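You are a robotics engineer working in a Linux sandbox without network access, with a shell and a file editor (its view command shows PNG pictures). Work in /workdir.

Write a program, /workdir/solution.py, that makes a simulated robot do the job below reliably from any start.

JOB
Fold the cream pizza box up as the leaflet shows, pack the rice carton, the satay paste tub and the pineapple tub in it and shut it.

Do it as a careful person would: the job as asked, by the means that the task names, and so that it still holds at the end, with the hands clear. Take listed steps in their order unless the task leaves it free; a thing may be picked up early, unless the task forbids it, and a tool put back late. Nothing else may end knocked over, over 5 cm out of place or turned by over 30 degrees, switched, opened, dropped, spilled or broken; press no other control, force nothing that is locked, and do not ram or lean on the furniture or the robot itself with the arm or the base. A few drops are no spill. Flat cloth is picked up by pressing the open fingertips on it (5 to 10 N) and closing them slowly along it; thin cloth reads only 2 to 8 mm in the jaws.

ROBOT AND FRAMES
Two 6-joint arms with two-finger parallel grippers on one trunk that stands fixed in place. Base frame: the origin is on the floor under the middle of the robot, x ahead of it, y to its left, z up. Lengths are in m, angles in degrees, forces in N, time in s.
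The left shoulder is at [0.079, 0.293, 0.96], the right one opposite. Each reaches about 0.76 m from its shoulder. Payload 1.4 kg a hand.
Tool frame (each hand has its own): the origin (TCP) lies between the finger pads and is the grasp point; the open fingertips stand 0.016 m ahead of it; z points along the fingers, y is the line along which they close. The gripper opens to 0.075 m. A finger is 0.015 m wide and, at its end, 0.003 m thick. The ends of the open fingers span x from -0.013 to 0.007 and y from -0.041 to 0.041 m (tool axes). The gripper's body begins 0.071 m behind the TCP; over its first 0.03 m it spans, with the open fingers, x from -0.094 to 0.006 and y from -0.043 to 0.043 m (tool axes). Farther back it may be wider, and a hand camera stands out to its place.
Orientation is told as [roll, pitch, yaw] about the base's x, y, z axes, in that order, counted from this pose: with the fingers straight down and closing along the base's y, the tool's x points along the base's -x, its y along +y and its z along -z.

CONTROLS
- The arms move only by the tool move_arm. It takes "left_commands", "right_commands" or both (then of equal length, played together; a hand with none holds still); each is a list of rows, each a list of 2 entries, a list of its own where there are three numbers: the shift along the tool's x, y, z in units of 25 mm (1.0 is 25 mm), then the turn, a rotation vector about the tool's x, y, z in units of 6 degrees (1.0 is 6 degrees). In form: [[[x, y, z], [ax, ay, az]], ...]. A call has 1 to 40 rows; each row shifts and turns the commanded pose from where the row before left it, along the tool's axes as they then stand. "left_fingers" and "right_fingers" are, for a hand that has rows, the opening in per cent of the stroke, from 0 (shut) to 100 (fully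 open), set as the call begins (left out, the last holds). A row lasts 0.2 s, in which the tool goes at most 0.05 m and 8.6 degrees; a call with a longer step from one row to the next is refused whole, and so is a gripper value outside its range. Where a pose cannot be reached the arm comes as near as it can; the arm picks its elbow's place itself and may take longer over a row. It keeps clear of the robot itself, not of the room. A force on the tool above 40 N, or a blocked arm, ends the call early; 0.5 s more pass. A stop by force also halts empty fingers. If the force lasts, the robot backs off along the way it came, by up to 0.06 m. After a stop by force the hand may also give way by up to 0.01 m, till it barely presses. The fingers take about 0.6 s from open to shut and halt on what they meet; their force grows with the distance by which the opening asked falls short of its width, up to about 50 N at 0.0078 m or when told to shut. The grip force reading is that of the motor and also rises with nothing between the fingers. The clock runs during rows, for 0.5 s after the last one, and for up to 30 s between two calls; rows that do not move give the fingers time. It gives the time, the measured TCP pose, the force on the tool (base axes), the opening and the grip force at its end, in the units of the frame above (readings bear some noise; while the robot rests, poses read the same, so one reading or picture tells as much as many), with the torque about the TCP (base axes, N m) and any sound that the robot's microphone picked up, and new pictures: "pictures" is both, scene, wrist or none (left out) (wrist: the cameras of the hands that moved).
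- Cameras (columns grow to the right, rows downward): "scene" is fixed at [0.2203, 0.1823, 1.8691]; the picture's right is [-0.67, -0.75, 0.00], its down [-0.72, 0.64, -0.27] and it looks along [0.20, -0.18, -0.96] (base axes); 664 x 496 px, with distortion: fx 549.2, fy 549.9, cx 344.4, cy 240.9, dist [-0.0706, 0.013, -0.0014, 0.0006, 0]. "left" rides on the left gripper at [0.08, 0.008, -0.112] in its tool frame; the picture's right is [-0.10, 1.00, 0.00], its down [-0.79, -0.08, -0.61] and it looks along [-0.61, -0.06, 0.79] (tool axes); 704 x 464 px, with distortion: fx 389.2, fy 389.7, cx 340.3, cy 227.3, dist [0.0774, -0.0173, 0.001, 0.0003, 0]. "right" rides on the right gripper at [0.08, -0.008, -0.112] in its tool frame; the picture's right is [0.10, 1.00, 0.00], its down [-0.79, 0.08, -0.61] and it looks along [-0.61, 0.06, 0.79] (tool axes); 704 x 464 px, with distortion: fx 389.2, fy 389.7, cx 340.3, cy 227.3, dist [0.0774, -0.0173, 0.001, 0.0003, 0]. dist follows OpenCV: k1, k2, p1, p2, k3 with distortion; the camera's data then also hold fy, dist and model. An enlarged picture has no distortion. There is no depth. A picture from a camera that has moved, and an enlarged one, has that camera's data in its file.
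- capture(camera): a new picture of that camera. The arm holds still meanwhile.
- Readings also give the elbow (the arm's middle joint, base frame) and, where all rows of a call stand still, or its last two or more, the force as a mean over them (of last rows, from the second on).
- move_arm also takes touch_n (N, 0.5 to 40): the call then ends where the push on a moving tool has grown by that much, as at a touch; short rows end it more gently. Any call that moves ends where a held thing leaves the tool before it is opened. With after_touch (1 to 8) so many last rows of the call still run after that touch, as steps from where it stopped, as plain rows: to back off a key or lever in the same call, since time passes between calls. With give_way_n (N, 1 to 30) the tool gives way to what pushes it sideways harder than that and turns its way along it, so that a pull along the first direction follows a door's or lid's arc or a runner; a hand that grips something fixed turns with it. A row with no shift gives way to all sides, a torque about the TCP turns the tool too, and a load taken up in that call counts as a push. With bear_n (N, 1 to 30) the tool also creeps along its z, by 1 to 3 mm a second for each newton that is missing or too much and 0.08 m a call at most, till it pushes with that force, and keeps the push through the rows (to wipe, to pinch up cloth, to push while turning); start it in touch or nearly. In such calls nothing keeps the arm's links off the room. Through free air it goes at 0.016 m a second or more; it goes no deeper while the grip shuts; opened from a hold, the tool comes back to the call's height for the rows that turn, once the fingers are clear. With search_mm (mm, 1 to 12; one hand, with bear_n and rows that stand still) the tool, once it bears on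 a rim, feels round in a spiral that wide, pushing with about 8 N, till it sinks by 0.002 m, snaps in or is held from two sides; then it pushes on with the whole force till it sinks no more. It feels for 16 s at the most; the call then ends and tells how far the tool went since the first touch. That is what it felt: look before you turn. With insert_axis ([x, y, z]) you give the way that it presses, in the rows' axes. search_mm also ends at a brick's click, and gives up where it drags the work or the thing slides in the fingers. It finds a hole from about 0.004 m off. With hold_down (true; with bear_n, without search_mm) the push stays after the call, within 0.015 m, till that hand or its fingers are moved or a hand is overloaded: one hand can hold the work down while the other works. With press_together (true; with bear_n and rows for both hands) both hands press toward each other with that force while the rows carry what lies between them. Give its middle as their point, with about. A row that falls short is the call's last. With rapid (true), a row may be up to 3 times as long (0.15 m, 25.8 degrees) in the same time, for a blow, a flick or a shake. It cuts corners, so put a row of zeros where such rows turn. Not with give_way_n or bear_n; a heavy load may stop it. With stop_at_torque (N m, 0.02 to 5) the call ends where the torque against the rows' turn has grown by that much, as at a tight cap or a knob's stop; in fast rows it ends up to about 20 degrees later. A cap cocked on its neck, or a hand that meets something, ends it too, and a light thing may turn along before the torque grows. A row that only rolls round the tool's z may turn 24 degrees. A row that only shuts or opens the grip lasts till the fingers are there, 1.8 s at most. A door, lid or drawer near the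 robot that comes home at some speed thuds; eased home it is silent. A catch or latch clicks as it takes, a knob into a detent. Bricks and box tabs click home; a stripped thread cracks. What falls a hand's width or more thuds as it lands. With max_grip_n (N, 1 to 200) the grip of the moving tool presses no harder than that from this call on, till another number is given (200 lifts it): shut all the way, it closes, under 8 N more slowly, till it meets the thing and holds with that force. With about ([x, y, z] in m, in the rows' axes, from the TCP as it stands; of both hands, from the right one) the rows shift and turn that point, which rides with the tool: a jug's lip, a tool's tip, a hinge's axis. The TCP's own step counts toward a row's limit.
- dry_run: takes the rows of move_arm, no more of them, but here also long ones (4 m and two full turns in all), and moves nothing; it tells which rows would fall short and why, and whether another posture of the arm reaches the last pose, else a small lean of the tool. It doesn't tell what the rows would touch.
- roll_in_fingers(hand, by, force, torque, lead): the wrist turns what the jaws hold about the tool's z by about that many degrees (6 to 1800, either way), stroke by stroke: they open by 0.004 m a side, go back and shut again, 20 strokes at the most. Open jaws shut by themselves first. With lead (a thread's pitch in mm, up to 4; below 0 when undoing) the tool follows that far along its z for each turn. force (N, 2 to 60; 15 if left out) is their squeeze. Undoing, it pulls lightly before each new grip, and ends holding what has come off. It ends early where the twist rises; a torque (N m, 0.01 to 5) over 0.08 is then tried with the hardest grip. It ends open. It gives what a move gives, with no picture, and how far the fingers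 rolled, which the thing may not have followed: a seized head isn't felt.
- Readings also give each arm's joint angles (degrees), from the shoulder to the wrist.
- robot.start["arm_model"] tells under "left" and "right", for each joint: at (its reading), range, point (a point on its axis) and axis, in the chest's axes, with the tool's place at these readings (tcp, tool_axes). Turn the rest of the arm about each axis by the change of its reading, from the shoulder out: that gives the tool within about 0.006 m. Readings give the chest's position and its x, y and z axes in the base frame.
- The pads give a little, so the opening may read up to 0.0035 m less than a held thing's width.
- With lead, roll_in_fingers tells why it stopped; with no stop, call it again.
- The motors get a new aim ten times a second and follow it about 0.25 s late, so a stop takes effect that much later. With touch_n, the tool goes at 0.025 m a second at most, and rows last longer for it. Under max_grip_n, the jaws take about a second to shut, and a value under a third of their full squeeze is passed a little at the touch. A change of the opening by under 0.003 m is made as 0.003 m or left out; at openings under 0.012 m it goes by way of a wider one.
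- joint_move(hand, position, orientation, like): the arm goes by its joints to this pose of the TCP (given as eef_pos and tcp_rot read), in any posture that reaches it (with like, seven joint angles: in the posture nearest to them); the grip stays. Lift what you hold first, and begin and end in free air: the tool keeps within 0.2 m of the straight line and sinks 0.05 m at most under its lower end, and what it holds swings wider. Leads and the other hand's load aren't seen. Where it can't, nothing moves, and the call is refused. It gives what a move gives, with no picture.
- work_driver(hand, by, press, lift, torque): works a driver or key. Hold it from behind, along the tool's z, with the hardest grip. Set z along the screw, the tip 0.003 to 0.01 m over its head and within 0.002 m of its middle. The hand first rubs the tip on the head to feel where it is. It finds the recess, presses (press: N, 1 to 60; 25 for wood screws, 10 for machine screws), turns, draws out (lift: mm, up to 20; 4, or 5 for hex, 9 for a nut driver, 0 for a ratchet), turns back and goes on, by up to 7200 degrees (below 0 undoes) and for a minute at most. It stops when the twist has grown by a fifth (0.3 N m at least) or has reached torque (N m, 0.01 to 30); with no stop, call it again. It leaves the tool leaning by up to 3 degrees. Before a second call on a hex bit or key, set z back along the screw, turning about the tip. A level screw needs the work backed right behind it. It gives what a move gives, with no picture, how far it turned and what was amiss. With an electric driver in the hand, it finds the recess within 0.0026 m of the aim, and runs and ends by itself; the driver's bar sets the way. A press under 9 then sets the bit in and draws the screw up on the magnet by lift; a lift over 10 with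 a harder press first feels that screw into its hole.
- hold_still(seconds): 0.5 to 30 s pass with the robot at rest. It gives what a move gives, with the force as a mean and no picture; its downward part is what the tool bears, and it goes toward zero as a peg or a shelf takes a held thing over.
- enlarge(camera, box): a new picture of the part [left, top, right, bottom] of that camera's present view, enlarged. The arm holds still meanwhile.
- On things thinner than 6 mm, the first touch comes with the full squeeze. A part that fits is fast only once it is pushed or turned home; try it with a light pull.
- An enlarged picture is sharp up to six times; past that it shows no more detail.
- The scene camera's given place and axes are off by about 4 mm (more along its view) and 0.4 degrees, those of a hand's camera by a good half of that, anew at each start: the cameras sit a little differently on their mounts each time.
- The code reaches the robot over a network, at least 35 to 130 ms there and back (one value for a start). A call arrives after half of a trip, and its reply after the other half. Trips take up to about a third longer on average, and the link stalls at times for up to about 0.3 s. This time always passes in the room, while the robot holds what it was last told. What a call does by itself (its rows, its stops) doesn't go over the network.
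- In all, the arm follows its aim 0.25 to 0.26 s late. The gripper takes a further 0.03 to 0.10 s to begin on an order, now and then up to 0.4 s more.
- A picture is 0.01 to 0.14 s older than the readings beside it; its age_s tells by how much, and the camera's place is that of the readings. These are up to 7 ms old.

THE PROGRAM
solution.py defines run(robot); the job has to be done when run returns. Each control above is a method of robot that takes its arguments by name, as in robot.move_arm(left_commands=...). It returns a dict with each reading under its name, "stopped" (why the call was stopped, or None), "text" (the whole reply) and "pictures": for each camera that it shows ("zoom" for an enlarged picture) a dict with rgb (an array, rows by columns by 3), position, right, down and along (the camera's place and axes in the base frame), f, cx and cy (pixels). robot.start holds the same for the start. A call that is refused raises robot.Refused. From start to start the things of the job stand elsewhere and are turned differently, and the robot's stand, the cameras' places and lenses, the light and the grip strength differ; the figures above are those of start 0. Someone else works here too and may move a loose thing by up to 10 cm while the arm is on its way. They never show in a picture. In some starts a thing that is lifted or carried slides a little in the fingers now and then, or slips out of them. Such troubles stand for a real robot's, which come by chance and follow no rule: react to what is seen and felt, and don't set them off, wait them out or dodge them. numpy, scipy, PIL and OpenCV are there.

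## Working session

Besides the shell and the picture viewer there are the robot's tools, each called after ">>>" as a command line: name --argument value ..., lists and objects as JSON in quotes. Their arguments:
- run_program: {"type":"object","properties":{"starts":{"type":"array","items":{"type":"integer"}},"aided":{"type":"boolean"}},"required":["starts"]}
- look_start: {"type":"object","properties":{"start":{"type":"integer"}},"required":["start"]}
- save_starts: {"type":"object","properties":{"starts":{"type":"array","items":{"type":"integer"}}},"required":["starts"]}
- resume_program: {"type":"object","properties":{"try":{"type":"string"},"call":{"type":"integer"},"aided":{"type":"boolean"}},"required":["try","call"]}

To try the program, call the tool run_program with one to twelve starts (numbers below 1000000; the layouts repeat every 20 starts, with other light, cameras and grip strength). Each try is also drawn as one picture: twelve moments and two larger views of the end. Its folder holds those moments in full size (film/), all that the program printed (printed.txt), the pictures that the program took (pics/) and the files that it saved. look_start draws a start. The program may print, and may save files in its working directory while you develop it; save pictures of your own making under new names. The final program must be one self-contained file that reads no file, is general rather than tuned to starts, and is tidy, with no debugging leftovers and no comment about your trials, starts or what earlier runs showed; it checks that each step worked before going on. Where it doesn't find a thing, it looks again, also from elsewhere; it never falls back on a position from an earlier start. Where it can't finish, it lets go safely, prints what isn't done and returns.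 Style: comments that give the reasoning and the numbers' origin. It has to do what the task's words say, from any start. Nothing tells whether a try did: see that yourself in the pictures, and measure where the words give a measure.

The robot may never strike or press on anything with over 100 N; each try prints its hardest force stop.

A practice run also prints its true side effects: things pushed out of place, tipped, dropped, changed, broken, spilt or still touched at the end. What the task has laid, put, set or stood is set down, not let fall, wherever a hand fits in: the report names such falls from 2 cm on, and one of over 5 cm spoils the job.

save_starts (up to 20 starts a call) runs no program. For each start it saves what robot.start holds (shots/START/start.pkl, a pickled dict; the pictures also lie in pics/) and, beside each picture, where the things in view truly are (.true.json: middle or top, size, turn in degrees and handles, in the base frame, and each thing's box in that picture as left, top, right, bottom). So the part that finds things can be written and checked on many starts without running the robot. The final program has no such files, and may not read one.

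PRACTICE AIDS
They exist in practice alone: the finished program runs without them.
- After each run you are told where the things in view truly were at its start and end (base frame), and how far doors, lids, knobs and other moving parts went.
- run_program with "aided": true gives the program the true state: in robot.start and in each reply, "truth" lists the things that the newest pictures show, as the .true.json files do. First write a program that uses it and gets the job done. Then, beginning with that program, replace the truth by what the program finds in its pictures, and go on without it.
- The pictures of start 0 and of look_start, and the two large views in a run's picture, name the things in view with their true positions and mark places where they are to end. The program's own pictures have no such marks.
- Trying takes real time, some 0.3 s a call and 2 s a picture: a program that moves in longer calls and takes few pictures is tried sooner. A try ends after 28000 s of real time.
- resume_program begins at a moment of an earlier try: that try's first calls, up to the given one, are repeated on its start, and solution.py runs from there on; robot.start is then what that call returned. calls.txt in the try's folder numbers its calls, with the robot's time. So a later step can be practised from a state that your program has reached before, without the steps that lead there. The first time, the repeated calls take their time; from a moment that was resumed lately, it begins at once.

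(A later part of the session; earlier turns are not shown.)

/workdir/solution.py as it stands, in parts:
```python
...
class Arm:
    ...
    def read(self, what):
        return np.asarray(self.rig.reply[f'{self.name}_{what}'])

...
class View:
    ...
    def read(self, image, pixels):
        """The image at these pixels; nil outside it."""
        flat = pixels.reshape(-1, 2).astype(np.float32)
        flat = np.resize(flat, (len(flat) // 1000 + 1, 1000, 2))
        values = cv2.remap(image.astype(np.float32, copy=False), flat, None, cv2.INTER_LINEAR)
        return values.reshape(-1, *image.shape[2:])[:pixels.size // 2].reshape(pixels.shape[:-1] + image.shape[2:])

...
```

```bash
cd /workdir && ls bak | tail -5 && cp -r src bak/src_104 && dev/mk && wc -l solution.py && python3 -c "import ast;ast.parse(open('solution.py').read())" && cat dev/mk | head -60
```

```text
src_103
src_1030
src_1200
src_1215
src_1240
3077 lines
3077 solution.py
#!/usr/bin/env python3
# mk [cheat=1] [until=N] [from=NNN_startS:call] [plain=1]
import sys,glob,pickle,base64,py_compile
o=dict(a.split('=') for a in sys.argv[1:]); s=''.join(open(f).read() for f in sorted(glob.glob('/workdir/src/[a-y]_*.py')))
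if not o.get('plain'):
    state=None
    if 'from' in o:
        d,c=o['from'].split(':'); d=glob.glob(f'/workdir/runs/{d}')[0]; f=open(d+'/rec.pkl','rb')
        while True:
            try: r=pickle.load(f)
            except EOFError: break
            if r['kind']=='state' and r['call']==int(c): state=base64.b64encode(r['data']).decode()
        assert state
    s+=open('/workdir/dev/hook.py').read()+f"CHEAT={o.get('cheat',0)}\nUNTIL={o.get('until',99)}\nSTATE={state!r}\nFILM={1 if o.get('film')=='1' else o.get('film',0)!r}\n"
    if 'extra' in o: s+=open(o['extra']).read()
open('/workdir/solution.py','w').write(s); py_compile.compile('/workdir/solution.py',doraise=True); print(len(s.splitlines()),'lines')
```

>>> run_program --starts '[23,26,21,22,25,32,34,27]' --aided true

```text
start 23: the program ran to its end; ended at 1172 s after 803 calls; force stops 0; side effects: none; picture: runs/103_start23/film.png
truly, at the start (base frame, m): cream pizza box middle [0.443, 0.187, 0.742], turned -1.0 degrees; rice carton middle [0.367, -0.111, 0.764], turned 86.0 degrees; cream pizza box inside top [0.443, 0.189, 0.743], turned -1.0 degrees; satay paste tub middle [0.54, -0.123, 0.765], turned 86.0 degrees; pineapple tub middle [0.455, -0.117, 0.765], turned 86.0 degrees; cream pizza box left side middle [0.339, 0.189, 0.742], turned to -0.0 degrees (shut 90.0, open 0.0); cream pizza box left back ear middle [0.341, 0.298, 0.742], turned to -0.0 degrees (shut 90.0, open 0.0); cream pizza box left front ear middle [0.337, 0.077, 0.742], turned to -0.0 degrees (shut 90.0, open 0.0); cream pizza box back wall middle [0.445, 0.296, 0.742], turned to -0.0 degrees (shut 90.0, open 0.0); cream pizza box front wall middle [0.441, 0.078, 0.742], turned to -0.0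 degrees (shut 90.0, open 0.0); cream pizza box wall top middle [0.441, 0.052, 0.742], turned to 0.0 degrees (shut 90.0, open 0.0); cream pizza box inner wall middle [0.44, 0.026, 0.742], turned to 0.0 degrees (shut 90.0, open 0.0); cream pizza box right side middle [0.547, 0.185, 0.742], turned to -0.0 degrees (shut 90.0, open 0.0); cream pizza box left lid wing middle [0.353, 0.405, 0.741], turned to 0.0 degrees (shut 90.0, open 0.0); cream pizza box right back ear middle [0.549, 0.294, 0.742], turned to -0.0 degrees (shut 90.0, open 0.0); cream pizza box right front ear middle [0.545, 0.073, 0.742], turned to -0.0 degrees (shut 90.0, open 0.0)
truly, at the end (base frame, m): cream pizza box middle [0.391, 0.082, 0.741], turned 8.0 degrees; cream pizza box inside top [0.391, 0.084, 0.743], turned 8.0 degrees; cream pizza box left back ear middle [0.324, 0.157, 0.764], turned to 90.0 degrees (shut 90.0, open 0.0); cream pizza box back wall middle [0.379, 0.169, 0.764], turned to 87.5 degrees (shut 90.0, open 0.0); cream pizza box lid middle [0.39, 0.089, 0.786], turned to 93.1 degrees (shut 90.0, open 0.0); cream pizza box left lid wing middle [0.313, 0.076, 0.768], turned to 88.2 degrees (shut 90.0, open 0.0); cream pizza box left side middle [0.31, 0.071, 0.764], turned to 90.3 degrees (shut 90.0, open 0.0); rice kit board middle [0.455, -0.117, 0.744], turned 86.0 degrees; cream pizza box right lid wing middle [0.467, 0.097, 0.768], turned to 88.3 degrees (shut 90.0, open 0.0); cream pizza box right side middle [0.472, 0.094, 0.764], turned to 89.6 degrees (shut 90.0, open 0.0)
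truly, parts that move: cream pizza box left side turns from 90 (shut) to 0 (open) degrees: -0 at the start, -0 to 160.7 on the way, 90.3 at the end; cream pizza box left back ear turns from 90 (shut) to 0 (open) degrees: -0 at the start, -78.3 to 157.2 on the way, 90 at the end; cream pizza box left front ear turns from 90 (shut) to 0 (open) degrees: -0 at the start, -78.3 to 132.6 on the way, 89.6 at the end; cream pizza box back wall turns from 90 (shut) to 0 (open) degrees: -0 at the start, -0 to 90.6 on the way, 87.5 at the end; cream pizza box front wall turns from 90 (shut) to 0 (open) degrees: -0 at the start, -0 to 93.1 on the way, 89.4 at the end; cream pizza box wall top turns from 90 (shut) to 0 (open) degrees: 0 at the start, 0 to 98.3 on the way, 84.6 at the end; cream pizza box inner wall turns from 90 (shut) to 0 (open) degrees: 0 at the start, 0 to 109.9 on the way, 94.5 at the end; cream pizza box right side turns from 90 (shut) to 0 (open) degrees: -0 at the start, -0 to 141.1 on the way, 89.6 at the end

start 26: the program ran to its end; ended at 446 s after 217 calls; force stops 0; side effects: none; picture: runs/103_start26/film.png
truly, at the start (base frame, m): cream pizza box middle [0.266, 0.206, 0.742], turned 28.0 degrees; rice carton middle [0.287, -0.173, 0.764], turned 139.0 degrees; cream pizza box inside top [0.266, 0.207, 0.743], turned 28.0 degrees; satay paste tub middle [0.399, -0.042, 0.765], turned 139.0 degrees; pineapple tub middle [0.344, -0.106, 0.765], turned 139.0 degrees; rice kit board middle [0.344, -0.106, 0.744], turned 139.0 degrees; cream pizza box right side middle [0.358, 0.255, 0.742], turned to -0.0 degrees (shut 90.0, open 0.0); cream pizza box right front ear middle [0.411, 0.156, 0.742], turned to 0.0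 degrees (shut 90.0, open 0.0); cream pizza box front wall middle [0.318, 0.109, 0.742], turned to -0.0 degrees (shut 90.0, open 0.0); cream pizza box wall top middle [0.33, 0.086, 0.742], turned to 0.0 degrees (shut 90.0, open 0.0); cream pizza box inner wall middle [0.342, 0.064, 0.742], turned to 0.0 degrees (shut 90.0, open 0.0); cream pizza box right back ear middle [0.307, 0.35, 0.742], turned to -0.0 degrees (shut 90.0, open 0.0); cream pizza box back wall middle [0.215, 0.302, 0.742], turned to -0.0 degrees (shut 90.0, open 0.0); cream pizza box left side middle [0.175, 0.157, 0.742], turned to -0.0 degrees (shut 90.0, open 0.0); cream pizza box left front ear middle [0.227, 0.058, 0.742], turned to 0.0 degrees (shut 90.0, open 0.0); cream pizza box right lid wing middle [0.248, 0.441, 0.741], turned to 0.0 degrees (shut 90.0, open 0.0)
truly, at the end (base frame, m): cream pizza box middle [0.337, 0.244, 0.742], turned -2.0 degrees; rice carton middle [0.287, -0.173, 0.764], turned 139.0 degrees; cream pizza box inside top [0.337, 0.245, 0.743], turned -2.0 degrees; satay paste tub middle [0.399, -0.042, 0.765], turned 139.0 degrees; pineapple tub middle [0.344, -0.106, 0.765], turned 139.0 degrees; cream pizza box left back ear middle [0.237, 0.356, 0.742], turned to 0.0 degrees (shut 90.0, open 0.0); cream pizza box left front ear middle [0.229, 0.135, 0.742], turned to 0.1 degrees (shut 90.0, open 0.0); cream pizza box left side middle [0.233, 0.247, 0.742], turned to 0.1 degrees (shut 90.0, open 0.0); cream pizza box front wall middle [0.333, 0.135, 0.741], turned to 0.0 degrees (shut 90.0, open 0.0); cream pizza box wall top middle [0.333, 0.109, 0.742], turned to 0.5 degrees (shut 90.0, open 0.0); cream pizza box back wall middle [0.341, 0.353, 0.742],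 turned to -0.0 degrees (shut 90.0, open 0.0); cream pizza box inner wall middle [0.332, 0.083, 0.742], turned to 0.1 degrees (shut 90.0, open 0.0); cream pizza box left lid wing middle [0.25, 0.463, 0.742], turned to 0.4 degrees (shut 90.0, open 0.0); cream pizza box lid middle [0.344, 0.457, 0.741], turned to 0.0 degrees (shut 90.0, open 0.0); cream pizza box right front ear middle [0.437, 0.129, 0.742], turned to 0.1 degrees (shut 90.0, open 0.0); cream pizza box right side middle [0.441, 0.24, 0.742], turned to 0.1 degrees (shut 90.0, open 0.0)
truly, parts that move: cream pizza box right side turns from 90 (shut) to 0 (open) degrees: -0 at the start, -0 to 0.1 on the way, 0.1 at the end; cream pizza box right front ear turns from 90 (shut) to 0 (open) degrees: 0 at the start, 0 to 0.1 on the way, 0.1 at the end; cream pizza box front wall turns from 90 (shut) to 0 (open) degrees: -0 at the start, -0 to -0 on the way, 0 at the end; cream pizza box wall top turns from 90 (shut) to 0 (open) degrees: 0 at the start, 0 to 0.5 on the way, 0.5 at the end; cream pizza box inner wall turns from 90 (shut) to 0 (open) degrees: 0 at the start, 0 to 0.1 on the way, 0.1 at the end; cream pizza box right back ear turns from 90 (shut) to 0 (open) degrees: -0 at the start, -0 to -0 on the way, 0 at the end; cream pizza box back wall turns from 90 (shut) to 0 (open) degrees: -0 at the start, -0.1 to -0 on the way, -0 at the end; cream pizza box left side turns from 90 (shut) to 0 (open) degrees: -0 at the start, -0 to 0.1 on the way, 0.1 at the end
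finding the blank and what lies round it: the hands do not see the blank where it was thought to be
folding the side+: there is no place on the table where the arms can do it
folding the side+: there is no place on the table where the arms can do it
folding the side+: there is no place on the table where the arms can do it
folding the side+: there is no place on the table where the arms can do it

start 21: the program ran to its end; ended at 1535 s after 1031 calls; force stops 0; side effects: none; picture: runs/103_start21/film.png
truly, at the start (base frame, m): cream pizza box middle [0.347, 0.187, 0.742], turned 35.0 degrees; rice carton middle [0.445, -0.191, 0.764], turned -127.0 degrees; cream pizza box inside top [0.346, 0.188, 0.743], turned 35.0 degrees; satay paste tub middle [0.308, -0.086, 0.765], turned -127.0 degrees; pineapple tub middle [0.375, -0.138, 0.765], turned -127.0 degrees; rice kit board middle [0.375, -0.138, 0.744], turned -127.0 degrees; cream pizza box left side middle [0.261, 0.128, 0.742], turned to -0.0 degrees (shut 90.0, open 0.0); cream pizza box left front ear middle [0.325, 0.036, 0.742], turned to 0.0 degrees (shut 90.0, open 0.0); cream pizza box front wall middle [0.409, 0.097, 0.742], turned to -0.0 degrees (shut 90.0, open 0.0); cream pizza box wall top middle [0.424, 0.076, 0.742], turned to 0.0 degrees (shut 90.0, open 0.0); cream pizza box left back ear middle [0.2, 0.218, 0.742], turned to -0.0 degrees (shut 90.0, open 0.0); cream pizza box back wall middle [0.285, 0.277, 0.742], turned to -0.0 degrees (shut 90.0, open 0.0); cream pizza box inner wall middle [0.438, 0.055, 0.742], turned to 0.0 degrees (shut 90.0, open 0.0); cream pizza box right side middle [0.433, 0.246, 0.742], turned to -0.0 degrees (shut 90.0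, open 0.0); cream pizza box right front ear middle [0.496, 0.154, 0.742], turned to -0.0 degrees (shut 90.0, open 0.0); cream pizza box right back ear middle [0.371, 0.336, 0.742], turned to -0.0 degrees (shut 90.0, open 0.0)
truly, at the end (base frame, m): cream pizza box middle [0.392, 0.095, 0.741], turned -11.0 degrees; rice carton middle [0.402, 0.126, 0.758], turned 170.0 degrees; cream pizza box inside top [0.393, 0.097, 0.743], turned -11.0 degrees; satay paste tub middle [0.351, 0.065, 0.759], turned -92.0 degrees; pineapple tub middle [0.42, 0.053, 0.759], turned -122.0 degrees; cream pizza box lid flap middle [0.427, 0.266, 0.934], turned to 70.0 degrees (shut 90.0, open 0.0); cream pizza box left lid wing middle [0.34, 0.247, 0.857], turned to 75.2 degrees (shut 90.0, open 0.0); cream pizza box lid middle [0.423, 0.245, 0.847], turned to 21.0 degrees (shut 90.0, open 0.0); cream pizza box left side middle [0.312, 0.111, 0.764], turned to 88.8 degrees (shut 90.0, open 0.0); cream pizza box left back ear middle [0.353, 0.187, 0.764], turned to 92.2 degrees (shut 90.0, open 0.0); cream pizza box wall top middle [0.376, 0.013, 0.787], turned to 84.1 degrees (shut 90.0, open 0.0); cream pizza box right lid wing middle [0.496, 0.215, 0.857], turned to 88.0 degrees (shut 90.0, open 0.0); cream pizza box inner wall middle [0.377, 0.017, 0.765], turned to 94.9 degrees (shut 90.0, open 0.0); cream pizza box front wall middle [0.375, 0.01, 0.764], turned to 89.4 degrees (shut 90.0, open 0.0); cream pizza box back wall middle [0.413, 0.196, 0.757], turned to 44.3 degrees (shut 90.0, open 0.0); cream pizza box right back ear middle [0.464, 0.164, 0.764], turned to 92.6 degrees (shut 90.0, open 0.0)
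truly, parts that move: cream pizza box left side turns from 90 (shut) to 0 (open) degrees: -0 at the start, -0 to 160.8 on the way, 88.8 at the end; cream pizza box left front ear turns from 90 (shut) to 0 (open) degrees: 0 at the start, -78.5 to 132.3 on the way, 89.6 at the end; cream pizza box front wall turns from 90 (shut) to 0 (open) degrees: -0 at the start, -0.7 to 95 on the way, 89.4 at the end; cream pizza box wall top turns from 90 (shut) to 0 (open) degrees: 0 at the start, 0 to 98.3 on the way, 84.1 at the end; cream pizza box left back ear turns from 90 (shut) to 0 (open) degrees: -0 at the start, -78.4 to 156.7 on the way, 92.2 at the end; cream pizza box back wall turns from 90 (shut) to 0 (open) degrees: -0 at the start, -0.1 to 91 on the way, 44.3 at the end; cream pizza box inner wall turns from 90 (shut) to 0 (open) degrees: 0 at the start, 0 to 109.1 on the way, 94.9 at the end; cream pizza box right side turns from 90 (shut) to 0 (open) degrees: -0 at the start, -0 to 137.7 on the way, 88.9 at the end
shutting the lid: the lid jams
shutting the lid: the lid jams
shutting the lid: the lid jams
shutting the lid: the lid jams

start 22: the program ran to its end; ended at 1283 s after 856 calls; force stops 0; side effects: none; picture: runs/103_start22/film.png
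truly, at the start (base frame, m): cream pizza box middle [0.286, 0.045, 0.742], turned -3.0 degrees; rice carton middle [0.276, -0.221, 0.764], turned 89.0 degrees; cream pizza box inside top [0.286, 0.046, 0.743], turned -3.0 degrees; satay paste tub middle [0.449, -0.224, 0.765], turned 89.0 degrees; pineapple tub middle [0.364, -0.222, 0.765], turned 89.0 degrees; rice kit board middle [0.364, -0.222, 0.744], turned 89.0 degrees; cream pizza box left side middle [0.182, 0.05, 0.742], turned to -0.0 degrees (shut 90.0, open 0.0); cream pizza box front wall middle [0.28, -0.064, 0.742], turned to -0.0 degrees (shut 90.0, open 0.0); cream pizza box right side middle [0.39, 0.039, 0.742], turned to -0.0 degrees (shut 90.0, open 0.0); cream pizza box wall top middle [0.279, -0.09, 0.742], turned to 0.0 degrees (shut 90.0, open 0.0); cream pizza box back wall middle [0.292, 0.154, 0.742], turned to -0.0 degrees (shut 90.0, open 0.0); cream pizza box left front ear middle [0.176, -0.061, 0.742], turned to -0.0 degrees (shut 90.0, open 0.0); cream pizza box inner wall middle [0.277, -0.116, 0.742], turned to 0.0 degrees (shut 90.0, open 0.0); cream pizza box right front ear middle [0.384, -0.073, 0.742], turned to -0.0 degrees (shut 90.0, open 0.0); cream pizza box left back ear middle [0.189, 0.159, 0.742], turned to -0.0 degrees (shut 90.0, open 0.0); cream pizza box right back ear middle [0.396, 0.147, 0.742], turned to -0.0 degrees (shut 90.0, open 0.0)
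truly, at the end (base frame, m): cream pizza box middle [0.397, 0.054, 0.741], turned 8.0 degrees; cream pizza box inside top [0.396, 0.056, 0.743], turned 8.0 degrees; rice kit board middle [0.364, -0.222, 0.744], turned 89.0 degrees; cream pizza box left back ear middle [0.33, 0.129, 0.764], turned to 90.5 degrees (shut 90.0, open 0.0); cream pizza box back wall middle [0.384, 0.141, 0.764], turned to 87.4 degrees (shut 90.0, open 0.0); cream pizza box lid middle [0.396, 0.061, 0.786], turned to 92.8 degrees (shut 90.0, open 0.0); cream pizza box left lid wing middle [0.319, 0.048, 0.769], turned to 88.2 degrees (shut 90.0, open 0.0); cream pizza box left side middle [0.316, 0.043, 0.764], turned to 90.6 degrees (shut 90.0, open 0.0); cream pizza box left front ear middle [0.356, -0.036, 0.764], turned to 89.6 degrees (shut 90.0, open 0.0)
truly, parts that move: cream pizza box left side turns from 90 (shut) to 0 (open) degrees: -0 at the start, -0 to 161 on the way, 90.6 at the end; cream pizza box front wall turns from 90 (shut) to 0 (open) degrees: -0 at the start, -0.1 to 91.4 on the way, 89.4 at the end; cream pizza box right side turns from 90 (shut) to 0 (open) degrees: -0 at the start, -0 to 138.6 on the way, 89.5 at the end; cream pizza box wall top turns from 90 (shut) to 0 (open) degrees: 0 at the start, 0 to 98.4 on the way, 83 at the end; cream pizza box back wall turns from 90 (shut) to 0 (open) degrees: -0 at the start, -0.1 to 90.6 on the way, 87.4 at the end; cream pizza box left front ear turns from 90 (shut) to 0 (open) degrees: -0 at the start, -78.9 to 151.2 on the way, 89.6 at the end; cream pizza box inner wall turns from 90 (shut) to 0 (open) degrees: 0 at the start, 0 to 108.8 on the way, 96 at the end; cream pizza box right front ear turns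 from 90 (shut) to 0 (open) degrees: -0 at the start, -8.4 to 161.3 on the way, 89.6 at the end
folding the side+: an arm fell short of its way

start 25: the program ran to its end; ended at 1248 s after 815 calls; force stops 0; side effects: none; picture: runs/103_start25/film.png
truly, at the start (base frame, m): cream pizza box middle [0.455, 0.017, 0.742], turned 31.0 degrees; rice carton middle [0.569, -0.232, 0.764], turned -66.0 degrees; cream pizza box inside top [0.454, 0.018, 0.743], turned 31.0 degrees; satay paste tub middle [0.411, -0.302, 0.765], turned -66.0 degrees; pineapple tub middle [0.488, -0.268, 0.765], turned -66.0 degrees; cream pizza box left back ear middle [0.31, 0.057, 0.742], turned to -0.0 degrees (shut 90.0, open 0.0); cream pizza box left side middle [0.366, -0.036, 0.742], turned to -0.0 degrees (shut 90.0, open 0.0); cream pizza box left lid wing middle [0.264, 0.154, 0.741], turned to 0.0 degrees (shut 90.0, open 0.0); rice kit board middle [0.488, -0.268, 0.744], turned -66.0 degrees; cream pizza box back wall middle [0.399, 0.111, 0.742], turned to -0.0 degrees (shut 90.0, open 0.0); cream pizza box lid middle [0.346, 0.2, 0.741], turned to 0.0 degrees (shut 90.0, open 0.0); cream pizza box left front ear middle [0.423, -0.132, 0.742], turned to -0.0 degrees (shut 90.0, open 0.0); cream pizza box right back ear middle [0.489, 0.164, 0.742], turned to -0.0 degrees (shut 90.0, open 0.0); cream pizza box front wall middle [0.511, -0.077, 0.742], turned to -0.0 degrees (shut 90.0, open 0.0); cream pizza box lid flap middle [0.295, 0.286, 0.741], turned to -0.0 degrees (shut 90.0, open 0.0); cream pizza box right lid wing middle [0.426, 0.251, 0.741], turned to 0.0 degrees (shut 90.0, open 0.0)
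truly, at the end (base frame, m): cream pizza box middle [0.391, 0.071, 0.741], turned 7.0 degrees; cream pizza box inside top [0.391, 0.073, 0.743], turned 7.0 degrees; rice kit board middle [0.488, -0.268, 0.744], turned -66.0 degrees
truly, parts that move: cream pizza box left back ear turns from 90 (shut) to 0 (open) degrees: -0 at the start, -77.9 to 149.2 on the way, 89.4 at the end; cream pizza box left side turns from 90 (shut) to 0 (open) degrees: -0 at the start, -0.1 to 160.6 on the way, 90.4 at the end; cream pizza box left lid wing turns from 90 (shut) to 0 (open) degrees: 0 at the start, 0 to 162.8 on the way, 88.4 at the end; cream pizza box back wall turns from 90 (shut) to 0 (open) degrees: -0 at the start, -0.1 to 90.6 on the way, 87.4 at the end; cream pizza box lid turns from 90 (shut) to 0 (open) degrees: 0 at the start, -1.7 to 94.9 on the way, 94.6 at the end; cream pizza box left front ear turns from 90 (shut) to 0 (open) degrees: -0 at the start, -77.9 to 155.6 on the way, 89.6 at the end; cream pizza box right back ear turns from 90 (shut) to 0 (open) degrees: -0 at the start, -7.8 to 156 on the way, 90.3 at the end; cream pizza box front wall turns from 90 (shut) to 0 (open) degrees: -0 at the start, -0.1 to 91.4 on the way, 89.4 at the end

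start 32: the program ran to its end; ended at 1264 s after 882 calls; force stops 0; side effects: none; picture: runs/103_start32/film.png
truly, at the start (base frame, m): cream pizza box middle [0.405, 0.131, 0.742], turned 32.0 degrees; rice carton middle [0.486, -0.267, 0.764], turned 157.0 degrees; cream pizza box inside top [0.404, 0.133, 0.743], turned 32.0 degrees; satay paste tub middle [0.552, -0.108, 0.765], turned 157.0 degrees; pineapple tub middle [0.52, -0.186, 0.765], turned 157.0 degrees; cream pizza box left side middle [0.316, 0.077, 0.742], turned to -0.0 degrees (shut 90.0, open 0.0); cream pizza box left back ear middle [0.259, 0.169, 0.742], turned to -0.0 degrees (shut 90.0, open 0.0); cream pizza box left front ear middle [0.375, -0.018, 0.742], turned to -0.0 degrees (shut 90.0, open 0.0); cream pizza box back wall middle [0.347, 0.224, 0.742], turned to -0.0 degrees (shut 90.0, open 0.0); cream pizza box front wall middle [0.462, 0.038, 0.742], turned to -0.0 degrees (shut 90.0, open 0.0); cream pizza box left lid wing middle [0.211, 0.266, 0.741], turned to 0.0 degrees (shut 90.0, open 0.0); cream pizza box wall top middle [0.476, 0.017, 0.742], turned to 0.0 degrees (shut 90.0, open 0.0); cream pizza box inner wall middle [0.49, -0.005, 0.742], turned to 0.0 degrees (shut 90.0, open 0.0); cream pizza box lid middle [0.293, 0.313, 0.741], turned to 0.0 degrees (shut 90.0, open 0.0); cream pizza box right side middle [0.493, 0.186, 0.742], turned to -0.0 degrees (shut 90.0, open 0.0); cream pizza box right back ear middle [0.436, 0.278, 0.742], turned to -0.0 degrees (shut 90.0, open 0.0)
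truly, at the end (base frame, m): cream pizza box middle [0.387, 0.048, 0.741], turned 9.0 degrees; cream pizza box inside top [0.387, 0.049, 0.743], turned 9.0 degrees; rice kit board middle [0.52, -0.186, 0.744], turned 157.0 degrees; cream pizza box left back ear middle [0.319, 0.122, 0.763], turned to 89.5 degrees (shut 90.0, open 0.0); cream pizza box back wall middle [0.373, 0.134, 0.764], turned to 87.3 degrees (shut 90.0, open 0.0); cream pizza box left front ear middle [0.348, -0.043, 0.764], turned to 89.6 degrees (shut 90.0, open 0.0); cream pizza box wall top middle [0.4, -0.035, 0.787], turned to 84.4 degrees (shut 90.0, open 0.0)
truly, parts that move: cream pizza box left side turns from 90 (shut) to 0 (open) degrees: -0 at the start, -0 to 160.5 on the way, 91 at the end; cream pizza box left back ear turns from 90 (shut) to 0 (open) degrees: -0 at the start, -77.2 to 158.4 on the way, 89.5 at the end; cream pizza box left front ear turns from 90 (shut) to 0 (open) degrees: -0 at the start, -77.2 to 159.7 on the way, 89.6 at the end; cream pizza box back wall turns from 90 (shut) to 0 (open) degrees: -0 at the start, -0.1 to 90.6 on the way, 87.3 at the end; cream pizza box front wall turns from 90 (shut) to 0 (open) degrees: -0 at the start, -0.2 to 91.7 on the way, 89.4 at the end; cream pizza box left lid wing turns from 90 (shut) to 0 (open) degrees: 0 at the start, 0 to 162.4 on the way, 88.3 at the end; cream pizza box wall top turns from 90 (shut) to 0 (open) degrees: 0 at the start, 0 to 98.6 on the way, 84.4 at the end; cream pizza box inner wall turns from 90 (shut) to 0 (open) degrees: 0 at the start, 0 to 108.5 on the way, 94.7 at the end

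start 34: the program ran to its end; ended at 1205 s after 823 calls; force stops 0; side effects: none; picture: runs/103_start34/film.png
truly, at the start (base frame, m): cream pizza box middle [0.385, 0.036, 0.742], turned -4.0 degrees; rice carton middle [0.541, -0.269, 0.764], turned -99.0 degrees; cream pizza box inside top [0.385, 0.038, 0.743], turned -4.0 degrees; satay paste tub middle [0.37, -0.243, 0.765], turned -99.0 degrees; pineapple tub middle [0.454, -0.256, 0.765], turned -99.0 degrees; cream pizza box left side middle [0.281, 0.043, 0.742], turned to -0.0 degrees (shut 90.0, open 0.0); cream pizza box left front ear middle [0.274, -0.069, 0.742], turned to -0.0 degrees (shut 90.0, open 0.0); cream pizza box left back ear middle [0.288, 0.151, 0.742], turned to -0.0 degrees (shut 90.0, open 0.0); cream pizza box front wall middle [0.377, -0.073, 0.742], turned to -0.0 degrees (shut 90.0, open 0.0); cream pizza box wall top middle [0.376, -0.099, 0.742], turned to 0.0 degrees (shut 90.0, open 0.0); cream pizza box back wall middle [0.392, 0.145, 0.742], turned to -0.0 degrees (shut 90.0, open 0.0); cream pizza box inner wall middle [0.374, -0.124, 0.742], turned to 0.0 degrees (shut 90.0, open 0.0); rice kit board middle [0.454, -0.256, 0.744], turned -99.0 degrees; cream pizza box right side middle [0.489, 0.029, 0.742], turned to -0.0 degrees (shut 90.0, open 0.0); cream pizza box left lid wing middle [0.305, 0.258, 0.741], turned to 0.0 degrees (shut 90.0, open 0.0); cream pizza box right front ear middle [0.481, -0.083, 0.742], turned to -0.0 degrees (shut 90.0, open 0.0)
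truly, at the end (base frame, m): cream pizza box middle [0.391, 0.058, 0.741], turned 9.0 degrees; rice carton middle [0.387, 0.094, 0.758], turned -171.0 degrees; cream pizza box inside top [0.391, 0.06, 0.743], turned 9.0 degrees; satay paste tub middle [0.404, -0.055, 0.756], turned 55.0 degrees; pineapple tub middle [0.454, -0.256, 0.765], turned -99.0 degrees; cream pizza box right lid wing middle [0.438, 0.259, 0.82], turned to 87.8 degrees (shut 90.0, open 0.0); cream pizza box lid flap middle [0.349, 0.322, 0.861], turned to 65.0 degrees (shut 90.0, open 0.0); cream pizza box lid middle [0.36, 0.253, 0.804], turned to -0.9 degrees (shut 90.0, open 0.0); cream pizza box wall top middle [0.405, -0.024, 0.787], turned to 85.2 degrees (shut 90.0, open 0.0); cream pizza box inner wall middle [0.404, -0.02, 0.765], turned to 93.9 degrees (shut 90.0, open 0.0); cream pizza box front wall middle [0.405, -0.027, 0.764], turned to 89.4 degrees (shut 90.0, open 0.0); cream pizza box left lid wing middle [0.284, 0.235, 0.82], turned to 88.3 degrees (shut 90.0, open 0.0); cream pizza box left side middle [0.311, 0.045, 0.764], turned to 90.6 degrees (shut 90.0, open 0.0); cream pizza box right back ear middle [0.434, 0.149, 0.764], turned to 91.7 degrees (shut 90.0, open 0.0); cream pizza box back wall middle [0.374, 0.163, 0.753], turned to 30.0 degrees (shut 90.0, open 0.0); cream pizza box right front ear middle [0.457, -0.016, 0.765], turned to 89.6 degrees (shut 90.0, open 0.0)
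truly, parts that move: cream pizza box left side turns from 90 (shut) to 0 (open) degrees: -0 at the start, -0 to 160.7 on the way, 90.6 at the end; cream pizza box left front ear turns from 90 (shut) to 0 (open) degrees: -0 at the start, -78.2 to 137.5 on the way, 89.6 at the end; cream pizza box left back ear turns from 90 (shut) to 0 (open) degrees: -0 at the start, -78.2 to 156.5 on the way, 89.9 at the end; cream pizza box front wall turns from 90 (shut) to 0 (open) degrees: -0 at the start, -0.3 to 92 on the way, 89.4 at the end; cream pizza box wall top turns from 90 (shut) to 0 (open) degrees: 0 at the start, 0 to 98.1 on the way, 85.2 at the end; cream pizza box back wall turns from 90 (shut) to 0 (open) degrees: -0 at the start, -0 to 56 on the way, 30 at the end; cream pizza box inner wall turns from 90 (shut) to 0 (open) degrees: 0 at the start, 0 to 110.8 on the way, 93.9 at the end; cream pizza box right side turns from 90 (shut) to 0 (open) degrees: -0 at the start, -0 to 142.8 on the way, 89 at the end
packing the satay paste tub: stopped in row 5 (right hand): the held thing left the tool; the commanded pose is now the measured one

start 27: the program ran to its end; ended at 1474 s after 948 calls; force stops 0; side effects: none; picture: runs/103_start27/film.png
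truly, at the start (base frame, m): cream pizza box middle [0.481, 0.209, 0.742], turned 27.0 degrees; rice carton middle [0.487, -0.199, 0.764], turned -138.0 degrees; cream pizza box inside top [0.48, 0.21, 0.743], turned 27.0 degrees; satay paste tub middle [0.371, -0.071, 0.765], turned -138.0 degrees; pineapple tub middle [0.428, -0.134, 0.765], turned -138.0 degrees; cream pizza box left side middle [0.388, 0.162, 0.742], turned to -0.0 degrees (shut 90.0, open 0.0); rice kit board middle [0.428, -0.134, 0.744], turned -138.0 degrees; cream pizza box left back ear middle [0.339, 0.259, 0.742], turned to -0.0 degrees (shut 90.0, open 0.0); cream pizza box left front ear middle [0.439, 0.062, 0.742], turned to -0.0 degrees (shut 90.0, open 0.0); cream pizza box back wall middle [0.432, 0.306, 0.742], turned to -0.0 degrees (shut 90.0, open 0.0); cream pizza box front wall middle [0.53, 0.111, 0.742], turned to -0.0 degrees (shut 90.0, open 0.0); cream pizza box left lid wing middle [0.3, 0.359, 0.741], turned to 0.0 degrees (shut 90.0, open 0.0); cream pizza box wall top middle [0.542, 0.088, 0.742], turned to 0.0 degrees (shut 90.0, open 0.0); cream pizza box inner wall middle [0.553, 0.065, 0.742], turned to 0.0 degrees (shut 90.0, open 0.0); cream pizza box lid middle [0.385, 0.399, 0.741], turned to 0.0 degrees (shut 90.0, open 0.0); cream pizza box right side middle [0.574, 0.256, 0.742], turned to -0.0 degrees (shut 90.0, open 0.0)
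truly, at the end (base frame, m): cream pizza box middle [0.385, 0.119, 0.741], turned 7.0 degrees; cream pizza box inside top [0.385, 0.121, 0.743], turned 7.0 degrees; cream pizza box left back ear middle [0.319, 0.194, 0.763], turned to 90.1 degrees (shut 90.0, open 0.0); cream pizza box back wall middle [0.373, 0.205, 0.764], turned to 88.5 degrees (shut 90.0, open 0.0); rice kit board middle [0.428, -0.134, 0.744], turned -138.0 degrees; cream pizza box right back ear middle [0.43, 0.208, 0.764], turned to 92.0 degrees (shut 90.0, open 0.0); cream pizza box left lid wing middle [0.307, 0.113, 0.766], turned to 88.5 degrees (shut 90.0, open 0.0); cream pizza box left side middle [0.304, 0.108, 0.764], turned to 90.9 degrees (shut 90.0, open 0.0); cream pizza box lid middle [0.384, 0.125, 0.783], turned to 93.6 degrees (shut 90.0, open 0.0)
truly, parts that move: cream pizza box left side turns from 90 (shut) to 0 (open) degrees: -0 at the start, -0 to 160.5 on the way, 90.9 at the end; cream pizza box left back ear turns from 90 (shut) to 0 (open) degrees: -0 at the start, -77.4 to 157.5 on the way, 90.1 at the end; cream pizza box left front ear turns from 90 (shut) to 0 (open) degrees: -0 at the start, -77.5 to 135.7 on the way, 89.6 at the end; cream pizza box back wall turns from 90 (shut) to 0 (open) degrees: -0 at the start, -0.1 to 90.6 on the way, 88.5 at the end; cream pizza box front wall turns from 90 (shut) to 0 (open) degrees: -0 at the start, -0 to 93 on the way, 89.4 at the end; cream pizza box left lid wing turns from 90 (shut) to 0 (open) degrees: 0 at the start, 0 to 162.9 on the way, 88.5 at the end; cream pizza box wall top turns from 90 (shut) to 0 (open) degrees: 0 at the start, -0.1 to 98.2 on the way, 81.6 at the end; cream pizza box inner wall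 turns from 90 (shut) to 0 (open) degrees: 0 at the start, 0 to 108.9 on the way, 97.4 at the end
folding the side+: an arm fell short of its way
```

```bash
cd /workdir && for s in 21 26 34 22 27; do echo == $s; grep -E '!!|END|Error' runs/103_start$s/log.txt | cut -c1-200; done; wc -l src/*.py
```

```text
== 21
[842 1246] !! shutting the lid: the lid jams
[900 1334] !! shutting the lid: the lid jams
[959 1424] !! shutting the lid: the lid jams
[1017 1507] !! shutting the lid: the lid jams
[1031 1534] END real 2014 cpu 175 mem 375 true [  0.395   0.095 -11.133   0.   ] F89 T84 I95 B44 L21 fl70 s-89 fe-90 be-92 w-75 s+89 fe+90 be+93 w+88
== 26
[41 86] !! finding the blank and what lies round it: the hands do not see the blank where it was thought to be
[156 320] !! folding the side+: there is no place on the table where the arms can do it
[171 356] !! folding the side+: there is no place on the table where the arms can do it
[186 385] !! folding the side+: there is no place on the table where the arms can do it
[201 414] !! folding the side+: there is no place on the table where the arms can do it
[217 446] END real 500 cpu 84 mem 358 true [ 0.329  0.244 -1.5    0.   ] 
== 34
[775 1130] !! packing the satay paste tub: stopped in row 5 (right hand): the held thing left the tool; the commanded pose is now the measured one
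[823 1205] END real 1513 cpu 131 mem 363 true [0.388 0.056 9.189 0.   ] F89 T85 I94 B30 fl65 s-91 fe-90 be-90 w-88 s+89 fe+90 be+92 w+88
== 22
[229 421] !! folding the side+: an arm fell short of its way
[856 1283] END real 1615 cpu 147 mem 353 true [0.393 0.056 7.932 0.   ] F89 T83 I96 B87 L93 fl87 s-91 fe-90 be-90 w-88 s+90 fe+90 be+91 w+88
== 27
[223 388] !! folding the side+: an arm fell short of its way
[948 1474] END real 2017 cpu 156 mem 348 true [0.383 0.119 7.354 0.   ] F89 T82 I97 B88 L94 fl86 s-91 fe-90 be-90 w-88 s+90 fe+90 be+92 w+89
   317 src/a_base.py
   147 src/b_box.py
   220 src/c_arm.py
   240 src/d_cam.py
    83 src/e_cal.py
   191 src/f_room.py
   107 src/g_route.py
   315 src/h_bench.py
   160 src/i_ways.py
   305 src/j_tray.py
   137 src/k_place.py
   296 src/l_lid.py
   271 src/m_pack.py
   142 src/n_run.py
  2931 total
```

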